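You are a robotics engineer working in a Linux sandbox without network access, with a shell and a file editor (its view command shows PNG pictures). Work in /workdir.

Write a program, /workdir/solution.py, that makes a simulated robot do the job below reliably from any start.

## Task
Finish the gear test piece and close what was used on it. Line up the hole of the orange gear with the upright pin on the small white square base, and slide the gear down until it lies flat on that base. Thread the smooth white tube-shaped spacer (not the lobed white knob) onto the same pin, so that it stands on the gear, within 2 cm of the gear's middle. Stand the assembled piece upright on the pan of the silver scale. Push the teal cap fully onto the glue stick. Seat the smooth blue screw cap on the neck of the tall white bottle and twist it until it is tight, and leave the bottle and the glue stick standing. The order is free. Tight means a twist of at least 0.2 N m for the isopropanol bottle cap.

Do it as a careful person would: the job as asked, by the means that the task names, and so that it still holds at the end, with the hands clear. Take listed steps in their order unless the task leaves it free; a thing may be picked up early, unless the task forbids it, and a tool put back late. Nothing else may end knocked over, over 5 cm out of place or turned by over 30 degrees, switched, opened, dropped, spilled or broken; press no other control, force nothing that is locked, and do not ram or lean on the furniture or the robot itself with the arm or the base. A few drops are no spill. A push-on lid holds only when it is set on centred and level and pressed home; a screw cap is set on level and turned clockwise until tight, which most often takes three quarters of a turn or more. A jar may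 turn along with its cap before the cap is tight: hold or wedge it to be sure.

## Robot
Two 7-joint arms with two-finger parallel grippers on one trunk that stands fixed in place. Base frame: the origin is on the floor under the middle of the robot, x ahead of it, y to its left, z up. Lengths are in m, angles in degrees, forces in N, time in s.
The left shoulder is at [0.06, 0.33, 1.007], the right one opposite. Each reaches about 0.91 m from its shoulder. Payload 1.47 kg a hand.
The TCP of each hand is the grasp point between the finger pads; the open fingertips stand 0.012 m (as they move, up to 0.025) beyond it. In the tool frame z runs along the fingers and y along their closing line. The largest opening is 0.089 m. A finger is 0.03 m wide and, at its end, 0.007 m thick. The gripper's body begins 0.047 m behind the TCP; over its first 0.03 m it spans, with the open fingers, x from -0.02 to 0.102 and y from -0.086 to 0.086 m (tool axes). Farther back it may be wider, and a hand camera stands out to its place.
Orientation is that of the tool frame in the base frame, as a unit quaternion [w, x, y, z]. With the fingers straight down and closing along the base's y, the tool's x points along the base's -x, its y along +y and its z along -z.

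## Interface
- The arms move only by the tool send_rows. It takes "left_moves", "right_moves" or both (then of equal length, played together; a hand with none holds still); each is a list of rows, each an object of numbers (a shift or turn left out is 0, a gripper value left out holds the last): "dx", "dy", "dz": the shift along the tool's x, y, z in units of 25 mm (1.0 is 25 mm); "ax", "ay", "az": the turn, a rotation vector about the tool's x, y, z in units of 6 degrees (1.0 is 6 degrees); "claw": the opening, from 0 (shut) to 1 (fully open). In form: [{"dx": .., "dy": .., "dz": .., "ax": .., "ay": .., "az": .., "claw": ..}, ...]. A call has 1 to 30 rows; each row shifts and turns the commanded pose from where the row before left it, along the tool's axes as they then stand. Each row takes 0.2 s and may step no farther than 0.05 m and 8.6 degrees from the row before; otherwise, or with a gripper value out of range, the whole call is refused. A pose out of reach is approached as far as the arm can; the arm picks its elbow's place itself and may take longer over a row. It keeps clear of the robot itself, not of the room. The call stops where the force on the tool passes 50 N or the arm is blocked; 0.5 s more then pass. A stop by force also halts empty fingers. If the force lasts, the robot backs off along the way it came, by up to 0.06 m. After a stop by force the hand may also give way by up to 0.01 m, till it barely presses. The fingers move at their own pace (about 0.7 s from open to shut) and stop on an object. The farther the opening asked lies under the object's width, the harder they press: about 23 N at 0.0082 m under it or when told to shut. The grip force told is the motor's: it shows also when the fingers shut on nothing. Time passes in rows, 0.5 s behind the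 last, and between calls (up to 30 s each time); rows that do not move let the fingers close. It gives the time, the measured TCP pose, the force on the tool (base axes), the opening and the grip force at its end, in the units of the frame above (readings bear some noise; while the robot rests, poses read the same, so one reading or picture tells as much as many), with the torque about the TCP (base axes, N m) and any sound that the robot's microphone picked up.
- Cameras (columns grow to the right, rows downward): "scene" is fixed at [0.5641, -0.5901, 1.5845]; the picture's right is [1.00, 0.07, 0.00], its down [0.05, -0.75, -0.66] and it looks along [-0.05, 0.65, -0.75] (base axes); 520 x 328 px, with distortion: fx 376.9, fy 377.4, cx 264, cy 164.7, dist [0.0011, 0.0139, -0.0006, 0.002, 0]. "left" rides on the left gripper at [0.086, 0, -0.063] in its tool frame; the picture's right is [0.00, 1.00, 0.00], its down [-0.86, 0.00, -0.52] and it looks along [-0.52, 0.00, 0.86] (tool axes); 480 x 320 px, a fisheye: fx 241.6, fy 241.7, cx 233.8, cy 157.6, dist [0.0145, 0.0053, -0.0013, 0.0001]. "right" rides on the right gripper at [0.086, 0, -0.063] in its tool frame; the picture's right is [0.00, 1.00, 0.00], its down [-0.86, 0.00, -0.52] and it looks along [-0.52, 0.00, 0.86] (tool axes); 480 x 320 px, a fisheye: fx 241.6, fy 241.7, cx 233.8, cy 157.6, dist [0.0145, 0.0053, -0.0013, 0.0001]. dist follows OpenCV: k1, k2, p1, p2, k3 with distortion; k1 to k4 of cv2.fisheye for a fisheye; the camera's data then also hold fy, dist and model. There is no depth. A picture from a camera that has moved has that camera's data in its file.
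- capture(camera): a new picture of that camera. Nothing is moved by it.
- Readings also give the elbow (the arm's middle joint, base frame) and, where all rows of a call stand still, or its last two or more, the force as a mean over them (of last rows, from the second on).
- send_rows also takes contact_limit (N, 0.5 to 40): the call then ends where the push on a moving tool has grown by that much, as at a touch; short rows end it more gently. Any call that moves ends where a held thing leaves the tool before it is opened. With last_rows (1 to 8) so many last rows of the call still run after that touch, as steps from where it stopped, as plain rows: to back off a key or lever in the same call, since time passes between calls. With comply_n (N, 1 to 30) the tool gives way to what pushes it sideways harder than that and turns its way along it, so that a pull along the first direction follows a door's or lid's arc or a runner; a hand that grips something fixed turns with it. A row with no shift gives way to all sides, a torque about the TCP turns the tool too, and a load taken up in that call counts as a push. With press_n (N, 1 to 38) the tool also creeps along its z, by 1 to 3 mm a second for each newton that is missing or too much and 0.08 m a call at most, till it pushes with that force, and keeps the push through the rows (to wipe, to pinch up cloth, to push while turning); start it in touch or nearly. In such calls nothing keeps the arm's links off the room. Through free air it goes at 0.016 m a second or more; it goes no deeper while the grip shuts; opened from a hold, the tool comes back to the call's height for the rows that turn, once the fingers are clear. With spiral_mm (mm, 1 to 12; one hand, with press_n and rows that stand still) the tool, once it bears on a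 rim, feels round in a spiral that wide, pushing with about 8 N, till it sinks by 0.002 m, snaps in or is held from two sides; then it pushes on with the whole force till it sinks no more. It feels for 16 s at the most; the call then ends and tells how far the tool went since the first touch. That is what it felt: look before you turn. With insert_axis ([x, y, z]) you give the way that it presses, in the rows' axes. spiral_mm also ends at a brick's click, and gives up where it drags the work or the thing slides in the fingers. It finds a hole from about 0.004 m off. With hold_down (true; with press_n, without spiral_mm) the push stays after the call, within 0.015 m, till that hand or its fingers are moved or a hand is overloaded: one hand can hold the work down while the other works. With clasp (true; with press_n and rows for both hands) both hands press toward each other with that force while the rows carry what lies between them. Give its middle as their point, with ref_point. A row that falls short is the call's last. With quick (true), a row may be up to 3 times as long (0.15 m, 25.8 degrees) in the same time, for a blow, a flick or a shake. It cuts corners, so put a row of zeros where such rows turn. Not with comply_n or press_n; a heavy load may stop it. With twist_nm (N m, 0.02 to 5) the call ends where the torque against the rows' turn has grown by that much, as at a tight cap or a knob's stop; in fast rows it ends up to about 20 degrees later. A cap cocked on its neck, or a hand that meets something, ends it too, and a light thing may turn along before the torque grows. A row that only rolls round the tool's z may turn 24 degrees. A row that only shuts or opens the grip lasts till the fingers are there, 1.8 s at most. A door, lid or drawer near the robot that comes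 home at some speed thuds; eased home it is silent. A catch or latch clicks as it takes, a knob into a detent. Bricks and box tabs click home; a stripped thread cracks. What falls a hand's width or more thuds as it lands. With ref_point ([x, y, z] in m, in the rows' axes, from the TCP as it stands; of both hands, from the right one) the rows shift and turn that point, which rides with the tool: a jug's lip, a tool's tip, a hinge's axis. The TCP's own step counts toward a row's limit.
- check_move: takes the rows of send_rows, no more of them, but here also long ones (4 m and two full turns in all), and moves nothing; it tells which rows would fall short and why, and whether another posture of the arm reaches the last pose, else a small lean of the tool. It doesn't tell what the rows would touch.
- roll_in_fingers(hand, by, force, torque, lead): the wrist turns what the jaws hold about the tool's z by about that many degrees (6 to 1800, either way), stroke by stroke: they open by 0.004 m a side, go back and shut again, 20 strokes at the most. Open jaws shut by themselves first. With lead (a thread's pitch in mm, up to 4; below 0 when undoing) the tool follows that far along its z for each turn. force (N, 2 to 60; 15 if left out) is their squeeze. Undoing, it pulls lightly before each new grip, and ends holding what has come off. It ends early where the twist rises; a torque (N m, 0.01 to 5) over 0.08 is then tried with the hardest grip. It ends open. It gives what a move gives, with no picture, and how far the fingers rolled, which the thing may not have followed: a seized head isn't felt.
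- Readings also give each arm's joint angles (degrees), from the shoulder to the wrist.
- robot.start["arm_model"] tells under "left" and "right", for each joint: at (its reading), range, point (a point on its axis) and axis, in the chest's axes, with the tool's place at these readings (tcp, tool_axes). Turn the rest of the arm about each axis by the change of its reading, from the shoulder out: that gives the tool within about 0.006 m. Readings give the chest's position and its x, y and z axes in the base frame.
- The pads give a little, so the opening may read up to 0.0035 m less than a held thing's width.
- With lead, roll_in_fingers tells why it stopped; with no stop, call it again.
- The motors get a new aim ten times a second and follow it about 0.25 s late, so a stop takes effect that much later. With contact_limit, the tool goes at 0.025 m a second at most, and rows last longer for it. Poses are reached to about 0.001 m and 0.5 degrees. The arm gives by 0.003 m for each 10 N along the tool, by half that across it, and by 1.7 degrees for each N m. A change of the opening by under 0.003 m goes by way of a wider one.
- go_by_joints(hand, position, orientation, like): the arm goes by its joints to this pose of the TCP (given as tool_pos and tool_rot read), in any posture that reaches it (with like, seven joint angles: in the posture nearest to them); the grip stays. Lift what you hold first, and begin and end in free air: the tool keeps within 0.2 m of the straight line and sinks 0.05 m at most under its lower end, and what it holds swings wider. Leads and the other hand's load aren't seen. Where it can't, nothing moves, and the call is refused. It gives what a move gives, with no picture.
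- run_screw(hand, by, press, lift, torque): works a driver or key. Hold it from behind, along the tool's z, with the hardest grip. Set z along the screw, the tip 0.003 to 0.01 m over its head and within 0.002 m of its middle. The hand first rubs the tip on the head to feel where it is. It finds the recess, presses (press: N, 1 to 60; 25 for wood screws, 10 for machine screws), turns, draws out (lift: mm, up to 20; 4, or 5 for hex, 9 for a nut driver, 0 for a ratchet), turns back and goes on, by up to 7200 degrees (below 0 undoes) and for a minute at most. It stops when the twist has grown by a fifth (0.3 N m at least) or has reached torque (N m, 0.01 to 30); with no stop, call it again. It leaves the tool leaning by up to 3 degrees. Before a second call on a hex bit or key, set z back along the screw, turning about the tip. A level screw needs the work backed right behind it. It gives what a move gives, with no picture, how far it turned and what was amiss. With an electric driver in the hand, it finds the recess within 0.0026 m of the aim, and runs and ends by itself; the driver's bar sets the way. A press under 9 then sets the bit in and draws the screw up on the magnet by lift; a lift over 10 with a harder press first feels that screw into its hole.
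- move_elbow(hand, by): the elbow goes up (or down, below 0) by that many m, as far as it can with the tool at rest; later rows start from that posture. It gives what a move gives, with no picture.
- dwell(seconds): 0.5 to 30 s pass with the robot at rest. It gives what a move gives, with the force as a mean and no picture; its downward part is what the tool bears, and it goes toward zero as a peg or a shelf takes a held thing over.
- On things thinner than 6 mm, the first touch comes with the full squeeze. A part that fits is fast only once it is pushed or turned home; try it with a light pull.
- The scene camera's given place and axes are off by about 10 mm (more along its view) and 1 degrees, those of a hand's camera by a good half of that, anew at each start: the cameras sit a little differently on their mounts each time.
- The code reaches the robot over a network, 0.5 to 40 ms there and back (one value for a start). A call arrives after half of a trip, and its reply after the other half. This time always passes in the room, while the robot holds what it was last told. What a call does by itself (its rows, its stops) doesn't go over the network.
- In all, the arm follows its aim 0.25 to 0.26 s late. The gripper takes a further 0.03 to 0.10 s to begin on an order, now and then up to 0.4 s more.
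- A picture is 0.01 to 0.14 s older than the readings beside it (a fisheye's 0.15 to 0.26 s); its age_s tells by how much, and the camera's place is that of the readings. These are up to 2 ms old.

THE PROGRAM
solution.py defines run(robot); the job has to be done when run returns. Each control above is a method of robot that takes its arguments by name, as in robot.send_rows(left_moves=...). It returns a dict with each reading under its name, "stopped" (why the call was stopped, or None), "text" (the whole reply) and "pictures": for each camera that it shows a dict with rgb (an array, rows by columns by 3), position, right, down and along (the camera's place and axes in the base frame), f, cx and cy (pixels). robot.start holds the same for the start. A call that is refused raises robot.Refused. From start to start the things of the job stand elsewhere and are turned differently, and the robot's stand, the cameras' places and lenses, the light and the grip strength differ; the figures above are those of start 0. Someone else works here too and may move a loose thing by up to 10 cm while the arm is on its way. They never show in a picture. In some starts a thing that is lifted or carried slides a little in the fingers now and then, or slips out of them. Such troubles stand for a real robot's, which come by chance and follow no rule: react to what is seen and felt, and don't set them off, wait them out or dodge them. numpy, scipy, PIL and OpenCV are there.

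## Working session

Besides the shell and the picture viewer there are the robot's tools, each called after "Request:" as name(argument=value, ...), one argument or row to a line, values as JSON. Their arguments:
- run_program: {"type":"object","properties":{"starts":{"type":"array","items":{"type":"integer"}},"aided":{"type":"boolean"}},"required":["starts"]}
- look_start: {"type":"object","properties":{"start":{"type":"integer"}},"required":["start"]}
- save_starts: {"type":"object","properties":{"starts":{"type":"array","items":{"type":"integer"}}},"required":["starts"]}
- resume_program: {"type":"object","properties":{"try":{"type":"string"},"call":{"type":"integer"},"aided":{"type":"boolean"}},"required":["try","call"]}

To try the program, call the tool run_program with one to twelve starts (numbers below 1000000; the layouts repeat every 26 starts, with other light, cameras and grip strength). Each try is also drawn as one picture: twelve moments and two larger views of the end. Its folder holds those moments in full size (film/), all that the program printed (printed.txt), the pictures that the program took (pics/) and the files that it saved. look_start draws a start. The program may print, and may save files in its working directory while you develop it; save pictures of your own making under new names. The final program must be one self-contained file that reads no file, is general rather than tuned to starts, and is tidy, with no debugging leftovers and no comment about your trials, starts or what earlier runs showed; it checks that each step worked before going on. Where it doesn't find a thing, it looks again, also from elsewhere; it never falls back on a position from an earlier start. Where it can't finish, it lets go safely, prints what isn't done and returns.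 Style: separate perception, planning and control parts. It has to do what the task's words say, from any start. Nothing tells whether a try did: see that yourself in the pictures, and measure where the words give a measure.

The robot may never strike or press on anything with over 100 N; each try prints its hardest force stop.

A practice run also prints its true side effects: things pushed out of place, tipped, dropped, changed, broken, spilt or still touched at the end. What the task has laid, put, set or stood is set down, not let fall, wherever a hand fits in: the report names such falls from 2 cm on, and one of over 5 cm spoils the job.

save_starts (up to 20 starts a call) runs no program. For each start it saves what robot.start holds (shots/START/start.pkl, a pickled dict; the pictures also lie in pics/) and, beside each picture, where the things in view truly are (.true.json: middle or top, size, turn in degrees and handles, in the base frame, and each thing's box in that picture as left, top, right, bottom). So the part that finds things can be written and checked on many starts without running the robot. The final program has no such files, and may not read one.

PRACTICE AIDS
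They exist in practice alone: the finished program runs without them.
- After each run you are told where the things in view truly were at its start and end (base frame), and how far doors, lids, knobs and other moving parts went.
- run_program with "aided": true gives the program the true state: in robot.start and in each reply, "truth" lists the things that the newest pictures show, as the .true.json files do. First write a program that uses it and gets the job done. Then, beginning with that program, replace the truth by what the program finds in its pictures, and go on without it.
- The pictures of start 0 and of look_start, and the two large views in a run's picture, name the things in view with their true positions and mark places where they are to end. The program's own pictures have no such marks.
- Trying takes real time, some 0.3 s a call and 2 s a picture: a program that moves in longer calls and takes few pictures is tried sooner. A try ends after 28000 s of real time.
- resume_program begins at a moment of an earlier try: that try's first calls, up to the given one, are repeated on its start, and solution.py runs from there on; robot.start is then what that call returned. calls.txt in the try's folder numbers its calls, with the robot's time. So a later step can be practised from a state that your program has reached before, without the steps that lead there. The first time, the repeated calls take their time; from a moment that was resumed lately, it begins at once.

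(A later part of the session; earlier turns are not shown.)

Request:
run_program(
  starts=[530049,530050,530051,530052,530053,530054,530055,530056,530057,530058,530059,530060],
)

```text
start 530049: the program ran to its end; ended at 324 s after 229 calls; force stops 0; side effects: none; picture: runs/061_start530049/film.png
truly, at the start (base frame, m): printed gear middle [0.361, 0.372, 0.768], turned -99.0 degrees; test axle foot top [0.412, 0.011, 0.767], turned -147.0 degrees; printed spacer middle [0.504, 0.091, 0.772], turned -138.0 degrees; printed test axle middle [0.412, 0.011, 0.782], turned -147.0 degrees; kitchen scale pan top [0.758, -0.1, 0.778], turned -90.0 degrees; glue stick middle [0.434, 0.465, 0.803], turned -13.0 degrees; isopropanol bottle middle [0.582, -0.308, 0.851], turned 96.0 degrees; glue stick cap middle [0.45, 0.28, 0.774], turned -90.0 degrees; isopropanol bottle cap middle [0.5, -0.2, 0.768], turned -90.0 degrees
truly, at the end (base frame, m): printed gear middle [0.757, -0.099, 0.794], turned -156.0 degrees; test axle foot top [0.758, -0.099, 0.785], turned -160.0 degrees; printed spacer middle [0.758, -0.098, 0.814], turned -161.0 degrees; printed test axle middle [0.758, -0.099, 0.8], turned -160.0 degrees; kitchen scale pan top [0.758, -0.1, 0.778], turned -90.0 degrees; glue stick middle [0.435, 0.465, 0.803], turned -13.0 degrees; isopropanol bottle middle [0.586, -0.306, 0.851], turned 69.0 degrees; glue stick cap middle [0.435, 0.465, 0.842], turned -60.0 degrees; isopropanol bottle cap middle [0.586, -0.306, 0.939], turned -31.0 degrees
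truly, parts that move: kitchen scale tare button slides from 0 (shut) to 2 (open) mm: -0 at the start, -0 to -0 on the way, -0 at the end; filament dryer key slides from 0 (shut) to 3 (open) mm: -0 at the start, -0 to -0 on the way, -0 at the end
Done: the test piece, assembled and on the scale
Done: the cap on the glue stick
Done: the cap tight on the bottle

start 530050: the program ran to its end; ended at 314 s after 229 calls; force stops 0; side effects: none; picture: runs/061_start530050/film.png
truly, at the start (base frame, m): printed gear middle [0.546, 0.399, 0.768], turned -155.0 degrees; test axle foot top [0.555, 0.106, 0.767], turned -146.0 degrees; printed spacer middle [0.441, 0.02, 0.772], turned 153.0 degrees; printed test axle middle [0.555, 0.106, 0.782], turned -146.0 degrees; kitchen scale pan top [0.758, -0.05, 0.778], turned -90.0 degrees; glue stick middle [0.424, 0.419, 0.803], turned 65.0 degrees; isopropanol bottle middle [0.37, -0.098, 0.851], turned -2.0 degrees; isopropanol bottle cap middle [0.5, -0.15, 0.768], turned -90.0 degrees; kitchen scale tare button middle [0.654, -0.105, 0.779], slid to -0.0 (shut 0.0, open 0.002); glue stick cap middle [0.45, 0.33, 0.774], turned -90.0 degrees; printed knob middle [0.66, -0.18, 0.772], turned 12.0 degrees
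truly, at the end (base frame, m): printed gear middle [0.757, -0.049, 0.794], turned 164.0 degrees; test axle foot top [0.757, -0.049, 0.785], turned -160.0 degrees; printed spacer middle [0.757, -0.048, 0.814], turned 159.0 degrees; printed test axle middle [0.757, -0.049, 0.8], turned -160.0 degrees; kitchen scale pan top [0.758, -0.05, 0.778], turned -90.0 degrees; glue stick middle [0.425, 0.418, 0.803], turned 65.0 degrees; isopropanol bottle middle [0.369, -0.098, 0.851], turned -23.0 degrees; glue stick cap middle [0.425, 0.418, 0.842], turned -149.0 degrees
truly, parts that move: kitchen scale tare button slides from 0 (shut) to 2 (open) mm: -0 at the start, -0 to -0 on the way, -0 at the end; top pedestal drawer slides from 0 (shut) to 455 (open) mm: 0 at the start, 0 to 0 on the way, 0 at the end
Done: the test piece, assembled and on the scale
Done: the cap on the glue stick
Done: the cap tight on the bottle

start 530051: the program ran to its end; ended at 435 s after 309 calls; force stops 0; side effects: none; picture: runs/061_start530051/film.png
truly, at the start (base frame, m): printed gear middle [0.352, 0.137, 0.768], turned 175.0 degrees; test axle foot top [0.5, 0.002, 0.767], turned 51.0 degrees; printed spacer middle [0.526, 0.123, 0.772], turned 110.0 degrees; printed test axle middle [0.5, 0.002, 0.782], turned 51.0 degrees; kitchen scale pan top [0.708, -0.1, 0.778], turned -90.0 degrees; glue stick middle [0.471, 0.218, 0.803], turned -157.0 degrees; isopropanol bottle middle [0.332, -0.16, 0.851], turned 65.0 degrees; glue stick cap middle [0.4, 0.28, 0.774], turned -90.0 degrees; sponge middle [0.6, 0.19, 0.776]; usb stick middle [0.575, 0.34, 0.764], turned -70.0 degrees; isopropanol bottle cap middle [0.45, -0.2, 0.768], turned -90.0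 degrees; peeled brim middle [0.685, 0.235, 0.76], turned -162.0 degrees; kitchen scale tare button middle [0.604, -0.155, 0.779], slid to -0.0 (shut 0.0, open 0.002); slipped failed print middle [0.71, 0.112, 0.774], turned -90.0 degrees
truly, at the end (base frame, m): printed gear middle [0.707, -0.101, 0.794], turned 143.0 degrees; test axle foot top [0.708, -0.101, 0.785], turned 20.0 degrees; printed spacer middle [0.708, -0.1, 0.814], turned 38.0 degrees; printed test axle middle [0.708, -0.101, 0.8], turned 20.0 degrees; kitchen scale pan top [0.708, -0.1, 0.778], turned -90.0 degrees; glue stick middle [0.472, 0.218, 0.803], turned -157.0 degrees; isopropanol bottle middle [0.334, -0.16, 0.851], turned 39.0 degrees; isopropanol bottle cap middle [0.334, -0.16, 0.939], turned -108.0 degrees; sanding block middle [0.585, 0.52, 0.775], turned -95.0 degrees
truly, parts that move: kitchen scale tare button slides from 0 (shut) to 2 (open) mm: -0 at the start, -0 to -0 on the way, -0 at the end
Done: the test piece, assembled and on the scale
Trouble: the move was stopped: stopped in row 12 (left hand): the held thing left the tool; the commanded pose is now the measured one
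Trouble: the glue cap is not where it should be
Trouble: the glue cap is not where it should be
Done: the cap on the glue stick
Done: the cap tight on the bottle

start 530052: the program ran to its end; ended at 520 s after 362 calls; force stops 0; side effects: none; picture: runs/061_start530052/film.png
truly, at the start (base frame, m): printed gear middle [0.521, 0.274, 0.768], turned 30.0 degrees; test axle foot top [0.464, 0.141, 0.767], turned 7.0 degrees; printed spacer middle [0.446, -0.13, 0.772], turned -112.0 degrees; printed test axle middle [0.464, 0.141, 0.782], turned 7.0 degrees; kitchen scale pan top [0.758, -0.05, 0.778], turned -90.0 degrees; glue stick middle [0.438, 0.389, 0.803], turned 107.0 degrees; isopropanol bottle middle [0.442, 0.05, 0.851], turned 105.0 degrees; glue stick cap middle [0.45, 0.33, 0.774], turned -90.0 degrees; isopropanol bottle cap middle [0.5, -0.15, 0.768], turned -90.0 degrees; kitchen scale tare button middle [0.654, -0.105, 0.779], slid to -0.0 (shut 0.0, open 0.002); printed knob middle [0.66, -0.18, 0.772], turned 12.0 degrees
truly, at the end (base frame, m): printed gear middle [0.759, -0.049, 0.794], turned 51.0 degrees; test axle foot top [0.758, -0.05, 0.785], turned 20.0 degrees; printed spacer middle [0.758, -0.049, 0.814], turned -23.0 degrees; printed test axle middle [0.758, -0.05, 0.8], turned 20.0 degrees; kitchen scale pan top [0.758, -0.05, 0.778], turned -90.0 degrees; glue stick middle [0.44, 0.389, 0.803], turned 107.0 degrees; isopropanol bottle middle [0.457, 0.039, 0.851], turned 69.0 degrees; glue stick cap middle [0.44, 0.389, 0.842], turned 4.0 degrees
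truly, parts that move: kitchen scale tare button slides from 0 (shut) to 2 (open) mm: -0 at the start, -0 to -0 on the way, -0 at the end
Trouble: the move was stopped: stopped in row 7 (left hand): the held thing left the tool; the commanded pose is now the measured one
Trouble: the move was stopped: stopped in row 11 (right hand): the held thing left the tool; the commanded pose is now the measured one
Trouble: the spacer had to be stood up
Trouble: the move was stopped: stopped in row 10 (right hand): the held thing left the tool; the commanded pose is now the measured one
Trouble: the spacer is not where it should be
Done: the test piece, assembled and on the scale
Done: the cap on the glue stick
Done: the cap tight on the bottle

start 530053: the program ran to its end; ended at 309 s after 213 calls; force stops 0; side effects: none; picture: runs/061_start530053/film.png
truly, at the start (base frame, m): printed gear middle [0.532, 0.328, 0.768], turned 103.0 degrees; test axle foot top [0.462, 0.15, 0.767], turned 178.0 degrees; printed spacer middle [0.369, -0.029, 0.772], turned -120.0 degrees; printed test axle middle [0.462, 0.15, 0.782], turned 178.0 degrees; kitchen scale pan top [0.758, -0.1, 0.778], turned -90.0 degrees; glue stick middle [0.543, 0.024, 0.803], turned -130.0 degrees; isopropanol bottle middle [0.406, -0.249, 0.851], turned -146.0 degrees; isopropanol bottle cap middle [0.5, -0.2, 0.768], turned -90.0 degrees; kitchen scale tare button middle [0.654, -0.155, 0.779], slid to -0.0 (shut 0.0, open 0.002); printed knob middle [0.66, -0.23, 0.772], turned 12.0 degrees; glue stick cap middle [0.45, 0.28, 0.774], turned -90.0 degrees; kitchen scale middle [0.74, -0.1, 0.769], turned -90.0 degrees
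truly, at the end (base frame, m): printed gear middle [0.758, -0.1, 0.794], turned -12.0 degrees; test axle foot top [0.758, -0.1, 0.785], turned 110.0 degrees; printed spacer middle [0.758, -0.1, 0.814], turned -178.0 degrees; printed test axle middle [0.758, -0.1, 0.8], turned 110.0 degrees; kitchen scale pan top [0.758, -0.1, 0.778], turned -90.0 degrees; glue stick middle [0.544, 0.023, 0.803], turned -130.0 degrees; isopropanol bottle middle [0.408, -0.249, 0.851], turned 174.0 degrees; isopropanol bottle cap middle [0.408, -0.249, 0.939], turned 90.0 degrees
truly, parts that move: kitchen scale tare button slides from 0 (shut) to 2 (open) mm: -0 at the start, -0 to -0 on the way, -0 at the end
Done: the test piece, assembled and on the scale
Done: the cap on the glue stick
Done: the cap tight on the bottle

start 530054: the program ran to its end; ended at 330 s after 248 calls; force stops 0; side effects: none; picture: runs/061_start530054/film.png
truly, at the start (base frame, m): printed gear middle [0.616, -0.031, 0.768], turned -146.0 degrees; test axle foot top [0.632, -0.164, 0.767], turned -176.0 degrees; printed spacer middle [0.459, 0.153, 0.772], turned -39.0 degrees; printed test axle middle [0.632, -0.164, 0.782], turned -176.0 degrees; kitchen scale pan top [0.808, -0.15, 0.778], turned -90.0 degrees; glue stick middle [0.611, 0.316, 0.803], turned 26.0 degrees; isopropanol bottle middle [0.447, -0.075, 0.851], turned 45.0 degrees; glue stick cap middle [0.5, 0.23, 0.774], turned -90.0 degrees
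truly, at the end (base frame, m): printed gear middle [0.807, -0.15, 0.794], turned -156.0 degrees; test axle foot top [0.808, -0.15, 0.785], turned -170.0 degrees; printed spacer middle [0.808, -0.151, 0.814], turned -83.0 degrees; printed test axle middle [0.808, -0.15, 0.8], turned -170.0 degrees; kitchen scale pan top [0.808, -0.15, 0.778], turned -90.0 degrees; glue stick middle [0.612, 0.316, 0.803], turned 26.0 degrees; isopropanol bottle middle [0.449, -0.074, 0.851], turned 21.0 degrees
truly, parts that move: kitchen scale tare button slides from 0 (shut) to 2 (open) mm: -0 at the start, -0 to -0 on the way, -0 at the end
Done: the test piece, assembled and on the scale
Done: the cap on the glue stick
Done: the cap tight on the bottle

start 530055: the program ran to its end; ended at 464 s after 339 calls; force stops 0; side effects: none; picture: runs/061_start530055/film.png
truly, at the start (base frame, m): printed gear middle [0.369, 0.283, 0.768], turned -134.0 degrees; test axle foot top [0.555, 0.054, 0.767], turned -22.0 degrees; printed spacer middle [0.513, -0.033, 0.772], turned 158.0 degrees; printed test axle middle [0.555, 0.054, 0.782], turned -22.0 degrees; kitchen scale pan top [0.758, -0.1, 0.778], turned -90.0 degrees; glue stick middle [0.55, 0.294, 0.803], turned -168.0 degrees; isopropanol bottle middle [0.476, -0.342, 0.851], turned 68.0 degrees; glue stick cap middle [0.45, 0.28, 0.774], turned -90.0 degrees; isopropanol bottle cap middle [0.5, -0.2, 0.768], turned -90.0 degrees
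truly, at the end (base frame, m): printed gear middle [0.759, -0.1, 0.794], turned 163.0 degrees; test axle foot top [0.759, -0.1, 0.785], turned -70.0 degrees; printed spacer middle [0.759, -0.101, 0.814], turned 101.0 degrees; printed test axle middle [0.759, -0.1, 0.8], turned -70.0 degrees; kitchen scale pan top [0.758, -0.1, 0.778], turned -90.0 degrees; glue stick middle [0.551, 0.293, 0.803], turned -168.0 degrees; isopropanol bottle middle [0.481, -0.13, 0.851], turned 90.0 degrees; glue stick cap middle [0.551, 0.293, 0.842], turned -60.0 degrees
truly, parts that move: kitchen scale tare button slides from 0 (shut) to 2 (open) mm: -0 at the start, -0 to -0 on the way, -0 at the end; top pedestal drawer slides from 0 (shut) to 455 (open) mm: 0 at the start, 0 to 0 on the way, 0 at the end
Done: the test piece, assembled and on the scale
Done: the cap on the glue stick
Trouble: the move was stopped: stopped in row 9 (right hand): the held thing left the tool; the commanded pose is now the measured one
Trouble: the bottle cap had to be stood up
Trouble: the bottle cap had to be stood up
Done: the cap tight on the bottle

start 530056: the program ran to its end; ended at 394 s after 300 calls; force stops 0; side effects: none; picture: runs/061_start530056/film.png
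truly, at the start (base frame, m): printed gear middle [0.325, 0.109, 0.768], turned -71.0 degrees; test axle foot top [0.483, 0.3, 0.767], turned -4.0 degrees; printed spacer middle [0.462, 0.167, 0.772], turned 102.0 degrees; printed test axle middle [0.483, 0.3, 0.782], turned -4.0 degrees; kitchen scale pan top [0.708, -0.1, 0.778], turned -90.0 degrees; glue stick middle [0.478, 0.474, 0.803], turned -96.0 degrees; isopropanol bottle middle [0.523, -0.168, 0.851], turned 81.0 degrees; glue stick cap middle [0.4, 0.28, 0.774], turned -90.0 degrees; isopropanol bottle cap middle [0.45, -0.2, 0.768], turned -90.0 degrees; kitchen scale tare button middle [0.604, -0.155, 0.779], slid to -0.0 (shut 0.0, open 0.002)
truly, at the end (base frame, m): printed gear middle [0.691, -0.1, 0.794], turned -60.0 degrees; test axle foot top [0.691, -0.099, 0.785], turned -30.0 degrees; printed spacer middle [0.691, -0.099, 0.814], turned 95.0 degrees; printed test axle middle [0.691, -0.099, 0.8], turned -30.0 degrees; kitchen scale pan top [0.708, -0.1, 0.778], turned -90.0 degrees; glue stick middle [0.48, 0.474, 0.803], turned -96.0 degrees; isopropanol bottle middle [0.523, -0.168, 0.851], turned 61.0 degrees; glue stick cap middle [0.48, 0.474, 0.842], turned -60.0 degrees; sanding block middle [0.585, 0.52, 0.775], turned -95.0 degrees
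truly, parts that move: kitchen scale tare button slides from 0 (shut) to 2 (open) mm: -0 at the start, -0 to -0 on the way, -0 at the end
Done: the test piece, assembled and on the scale
Done: the cap on the glue stick
Done: the cap tight on the bottle

start 530057: the program ran to its end; ended at 377 s after 274 calls; force stops 0; side effects: none; picture: runs/061_start530057/film.png
truly, at the start (base frame, m): printed gear middle [0.484, 0.293, 0.768], turned 81.0 degrees; test axle foot top [0.599, 0.287, 0.767], turned 14.0 degrees; printed spacer middle [0.621, 0.157, 0.772], turned -154.0 degrees; printed test axle middle [0.599, 0.287, 0.782], turned 14.0 degrees; kitchen scale pan top [0.808, -0.15, 0.778], turned -90.0 degrees; glue stick middle [0.626, 0.061, 0.803], turned 91.0 degrees; isopropanol bottle middle [0.584, -0.364, 0.851], turned 103.0 degrees; isopropanol bottle cap middle [0.55, -0.25, 0.768], turned -90.0 degrees; glue stick cap middle [0.5, 0.23, 0.774], turned -90.0 degrees
truly, at the end (base frame, m): printed gear middle [0.798, -0.15, 0.794], turned 83.0 degrees; test axle foot top [0.798, -0.15, 0.785], turned 10.0 degrees; printed spacer middle [0.798, -0.149, 0.814], turned 173.0 degrees; printed test axle middle [0.798, -0.15, 0.8], turned 10.0 degrees; kitchen scale pan top [0.808, -0.15, 0.778], turned -90.0 degrees; glue stick middle [0.628, 0.06, 0.803], turned 91.0 degrees; isopropanol bottle middle [0.585, -0.365, 0.851], turned 89.0 degrees; isopropanol bottle cap middle [0.585, -0.365, 0.939], turned 22.0 degrees
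truly, parts that move: kitchen scale tare button slides from 0 (shut) to 2 (open) mm: -0 at the start, -0 to -0 on the way, -0 at the end; filament dryer key slides from 0 (shut) to 3 (open) mm: -0 at the start, -0 to -0 on the way, -0 at the end
Trouble: the gear is not where it should be
Done: the test piece, assembled and on the scale
Done: the cap on the glue stick
Done: the cap tight on the bottle

start 530058: the program ran to its end; ended at 356 s after 259 calls; force stops 0; side effects: none; picture: runs/061_start530058/film.png
truly, at the start (base frame, m): printed gear middle [0.452, 0.188, 0.768], turned 68.0 degrees; test axle foot top [0.54, 0.051, 0.767], turned 125.0 degrees; printed spacer middle [0.459, 0.003, 0.772], turned 67.0 degrees; printed test axle middle [0.54, 0.051, 0.782], turned 125.0 degrees; kitchen scale pan top [0.708, -0.1, 0.778], turned -90.0 degrees; glue stick middle [0.339, 0.339, 0.803], turned 121.0 degrees; isopropanol bottle middle [0.372, 0.028, 0.851], turned -45.0 degrees; glue stick cap middle [0.4, 0.28, 0.774], turned -90.0 degrees; isopropanol bottle cap middle [0.45, -0.2, 0.768], turned -90.0 degrees; kitchen scale tare button middle [0.604, -0.155, 0.779], slid to -0.0 (shut 0.0, open 0.002); printed knob middle [0.61, -0.23, 0.772], turned 12.0 degrees; kitchen scale middle [0.69, -0.1, 0.769], turned -90.0 degrees; usb stick middle [0.575, 0.34, 0.764], turned -70.0 degrees; sponge middle [0.6, 0.19, 0.776]; slipped failed print middle [0.71, 0.112, 0.774], turned -90.0 degrees
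truly, at the end (base frame, m): printed gear middle [0.708, -0.099, 0.794], turned -66.0 degrees; test axle foot top [0.708, -0.099, 0.785], turned 20.0 degrees; printed spacer middle [0.707, -0.1, 0.814], turned 151.0 degrees; printed test axle middle [0.708, -0.099, 0.8], turned 20.0 degrees; kitchen scale pan top [0.708, -0.1, 0.778], turned -90.0 degrees; glue stick middle [0.34, 0.339, 0.803], turned 121.0 degrees; isopropanol bottle middle [0.371, 0.03, 0.851], turned -62.0 degrees; glue stick cap middle [0.34, 0.339, 0.842], turned -49.0 degrees; sanding block middle [0.585, 0.52, 0.775], turned -95.0 degrees
truly, parts that move: kitchen scale tare button slides from 0 (shut) to 2 (open) mm: -0 at the start, -0 to -0 on the way, -0 at the end
Done: the test piece, assembled and on the scale
Done: the cap on the glue stick
Done: the cap tight on the bottle

start 530059: the program ran to its end; ended at 321 s after 237 calls; force stops 0; side effects: none; picture: runs/061_start530059/film.png
truly, at the start (base frame, m): printed gear middle [0.45, 0.057, 0.768], turned 75.0 degrees; test axle foot top [0.556, -0.045, 0.767], turned 68.0 degrees; printed spacer middle [0.406, 0.191, 0.772], turned 102.0 degrees; printed test axle middle [0.556, -0.045, 0.782], turned 68.0 degrees; kitchen scale pan top [0.758, -0.1, 0.778], turned -90.0 degrees; glue stick middle [0.552, 0.18, 0.803], turned 54.0 degrees; isopropanol bottle middle [0.587, -0.303, 0.851], turned 85.0 degrees; isopropanol bottle cap middle [0.5, -0.2, 0.768], turned -90.0 degrees; glue stick cap middle [0.45, 0.28, 0.774], turned -90.0 degrees
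truly, at the end (base frame, m): printed gear middle [0.756, -0.098, 0.794], turned 120.0 degrees; test axle foot top [0.757, -0.098, 0.785], turned 110.0 degrees; printed spacer middle [0.758, -0.097, 0.814], turned 134.0 degrees; printed test axle middle [0.757, -0.098, 0.8], turned 110.0 degrees; kitchen scale pan top [0.758, -0.1, 0.778], turned -90.0 degrees; glue stick middle [0.553, 0.18, 0.803], turned 55.0 degrees; isopropanol bottle middle [0.59, -0.304, 0.851], turned 70.0 degrees; isopropanol bottle cap middle [0.59, -0.304, 0.939], turned -20.0 degrees
truly, parts that move: kitchen scale tare button slides from 0 (shut) to 2 (open) mm: -0 at the start, -0 to -0 on the way, -0 at the end; filament dryer key slides from 0 (shut) to 3 (open) mm: -0 at the start, -0 to -0 on the way, -0 at the end
Done: the test piece, assembled and on the scale
Done: the cap on the glue stick
Done: the cap tight on the bottle

start 530060: the program ran to its end; ended at 342 s after 247 calls; force stops 0; side effects: none; picture: runs/061_start530060/film.png
truly, at the start (base frame, m): printed gear middle [0.415, 0.16, 0.768], turned -82.0 degrees; test axle foot top [0.576, 0.025, 0.767], turned 32.0 degrees; printed spacer middle [0.478, 0.14, 0.772], turned -41.0 degrees; printed test axle middle [0.576, 0.025, 0.782], turned 32.0 degrees; kitchen scale pan top [0.758, -0.15, 0.778], turned -90.0 degrees; glue stick middle [0.527, 0.128, 0.803], turned -164.0 degrees; isopropanol bottle middle [0.48, -0.064, 0.851], turned -7.0 degrees; isopropanol bottle cap middle [0.5, -0.25, 0.768], turned -90.0 degrees; glue stick cap middle [0.45, 0.23, 0.774], turned -90.0 degrees; kitchen scale tare button middle [0.654, -0.205, 0.779], slid to -0.0 (shut 0.0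, open 0.002)
truly, at the end (base frame, m): printed gear middle [0.748, -0.15, 0.794], turned -116.0 degrees; test axle foot top [0.749, -0.15, 0.785], turned 100.0 degrees; printed spacer middle [0.75, -0.15, 0.814], turned 136.0 degrees; printed test axle middle [0.749, -0.15, 0.8], turned 100.0 degrees; kitchen scale pan top [0.758, -0.15, 0.778], turned -90.0 degrees; glue stick middle [0.528, 0.128, 0.803], turned -164.0 degrees; isopropanol bottle middle [0.481, -0.064, 0.851], turned -41.0 degrees
truly, parts that move: kitchen scale tare button slides from 0 (shut) to 2 (open) mm: -0 at the start, -0 to -0 on the way, -0 at the end
Done: the test piece, assembled and on the scale
Done: the cap on the glue stick
Done: the cap tight on the bottle
```

```bash
cd /workdir; cmp solution.py /tmp/solution_v2f.py && echo same; wc -l solution.py; cd dev; cat ends2.py; OMP_NUM_THREADS=1 python ends2.py 061; ls -la /tmp/ends.png
```

```text
same
2013 solution.py
import sys,glob; sys.path.insert(0,'/workdir/dev'); from mont import *
ims=[]
for d in sorted(glob.glob(f'/workdir/runs/{sys.argv[1]}_*')):
    im=cv2.imread(sorted(glob.glob(d+'/film/*.png'))[-1])[:,:,::-1]
    im=cv2.resize(im[40:,40:600],(500,321),interpolation=cv2.INTER_AREA).copy(); cv2.putText(im,d.split('start')[-1],(5,20),0,.6,(255,255,0),2); ims.append(im)
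save('/tmp/ends.png',mont(ims,4))
-rw-r--r-- 1 agent agent 2383254 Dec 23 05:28 /tmp/ends.png
```

View /tmp/ends.png

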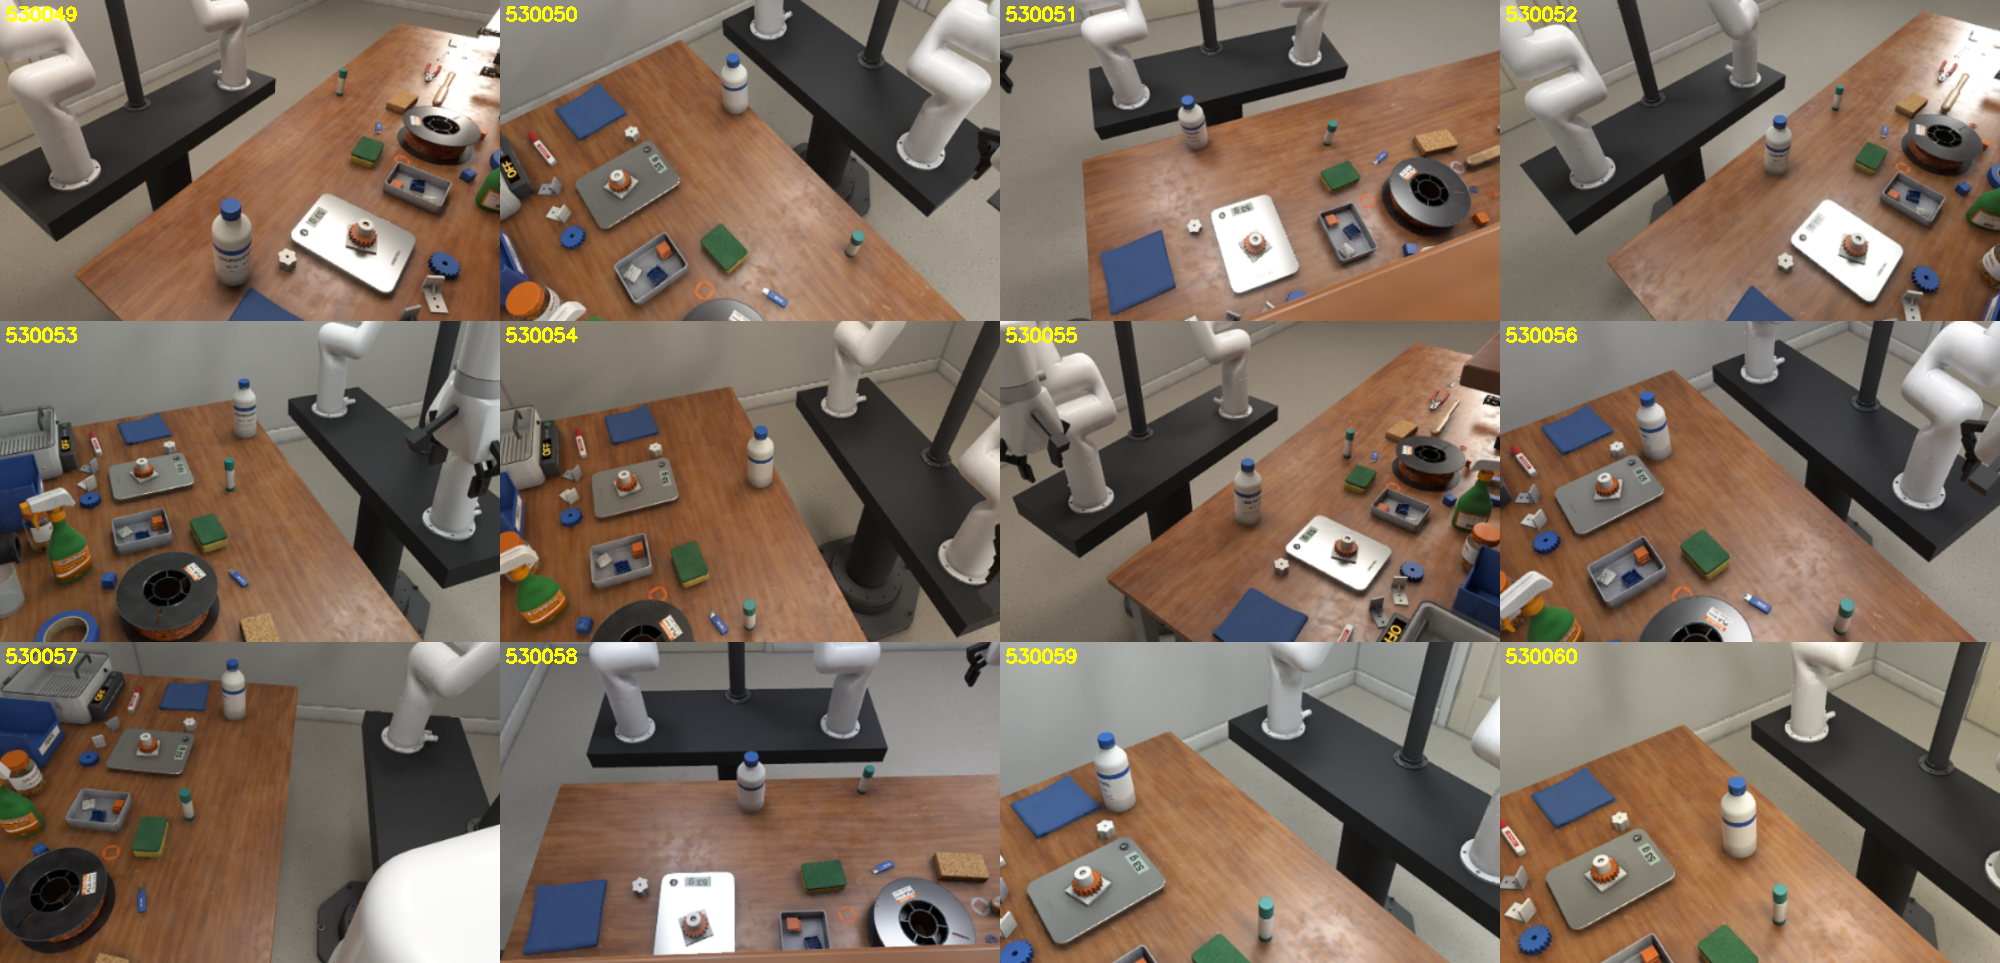

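```bash
cd /workdir; for d in runs/061_*530055* runs/061_*530052*; do echo $d; ls $d; cat $d/printed.txt | head -40; done; grep -n "def \|^class " src/p4_job.py
```

```text
runs/061_start530055
calls.txt
film
film.png
pics
printed.txt
solution.py
Done: the test piece, assembled and on the scale
Done: the cap on the glue stick
Trouble: the move was stopped: stopped in row 9 (right hand): the held thing left the tool; the commanded pose is now the measured one
Trouble: the bottle cap had to be stood up
Trouble: the bottle cap had to be stood up
Done: the cap tight on the bottle
runs/061_start530052
calls.txt
film
film.png
pics
printed.txt
solution.py
Trouble: the move was stopped: stopped in row 7 (left hand): the held thing left the tool; the commanded pose is now the measured one
Trouble: the move was stopped: stopped in row 11 (right hand): the held thing left the tool; the commanded pose is now the measured one
Trouble: the spacer had to be stood up
Trouble: the move was stopped: stopped in row 10 (right hand): the held thing left the tool; the commanded pose is now the measured one
Trouble: the spacer is not where it should be
Done: the test piece, assembled and on the scale
Done: the cap on the glue stick
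Done: the cap tight on the bottle
15:class Skills:
16:    def __init__(self, robot):
26:    def view(self, hand):
29:    def tour(self, ahead):
36:    def survey(self):
50:    def observe(self, hand, name):
60:    def expect(self, hand, name, tolerance=0.004):
68:    def search(self, name):
81:    def search_nearby(self, name):
94:    def search_askew(self, name, views, near=None):
107:    def nearest_hands(self, name):
111:    def holding(self, hand):
114:    def go(self, hand, route):
121:    def travel(self, hand, goal):
125:    def park(self, hand):
132:    def rise(self, hand, height):
137:    def untangle(self):
143:    def approach(self, hand, name, plan, tolerance=0.006):
158:    def confirm(self, hand, name):
168:    def descend(self, hand, pose, slack, beyond=0.0):
177:    def shut_on(self, hand, name, width):
184:    def pick(self, hand, name, tilt=0.0, wanted_spin=180.0):
195:    def grip(self, hand, name, planned):
215:    def feel_for_ground(self, hand, grasp):
224:    def release(self, hand, foot):
232:    def ground_under_load(self, hand):
235:    def set_down(self, hand, pose):
244:    def put_aside(self, hand, hands, above=CARRY_ABOVE):
251:    def unload(self):
256:    def pinch(self, hand, name, grasp, width):
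265:    def stand_up(self, askew):
282:    def draw_from_scale(self, middle):
297:    def make_room(self, name, stuck=()):
303:    def relocate(self, name, stuck=()):
317:    def fetch(self, name, deliver, tilts=(0.0,)):
331:    def note_lost_loads(self):
352:class Job(Skills):
353:    def __init__(self, robot):
359:    def bring_over_carrier(self, part, usable=lambda hand: True):
361:        def deliver(hand, load):
377:    def over_rim(part, home):
381:    def lower_home(self, hand, home, slack):
401:    def leave_seated(self, hand):
408:    def finish_piece(self):
426:    def take_seated(self, part, hands, wanted_spin=180.0):
433:    def cap_glue_stick(self):
449:    def hold_bottle(self, hand):
470:    def free_bottle(self):
476:    def turn_cap(self, hand, angle):
485:    def bears_twist(self, hand):
493:    def cap_bottle(self):
494:        def usable(hand):
497:        def plan(hand):
526:    def recover(self):
535:    def attempt(self, step, things):
551:    def withdraw(self):
559:    def run(self):
572:def run(robot):
```

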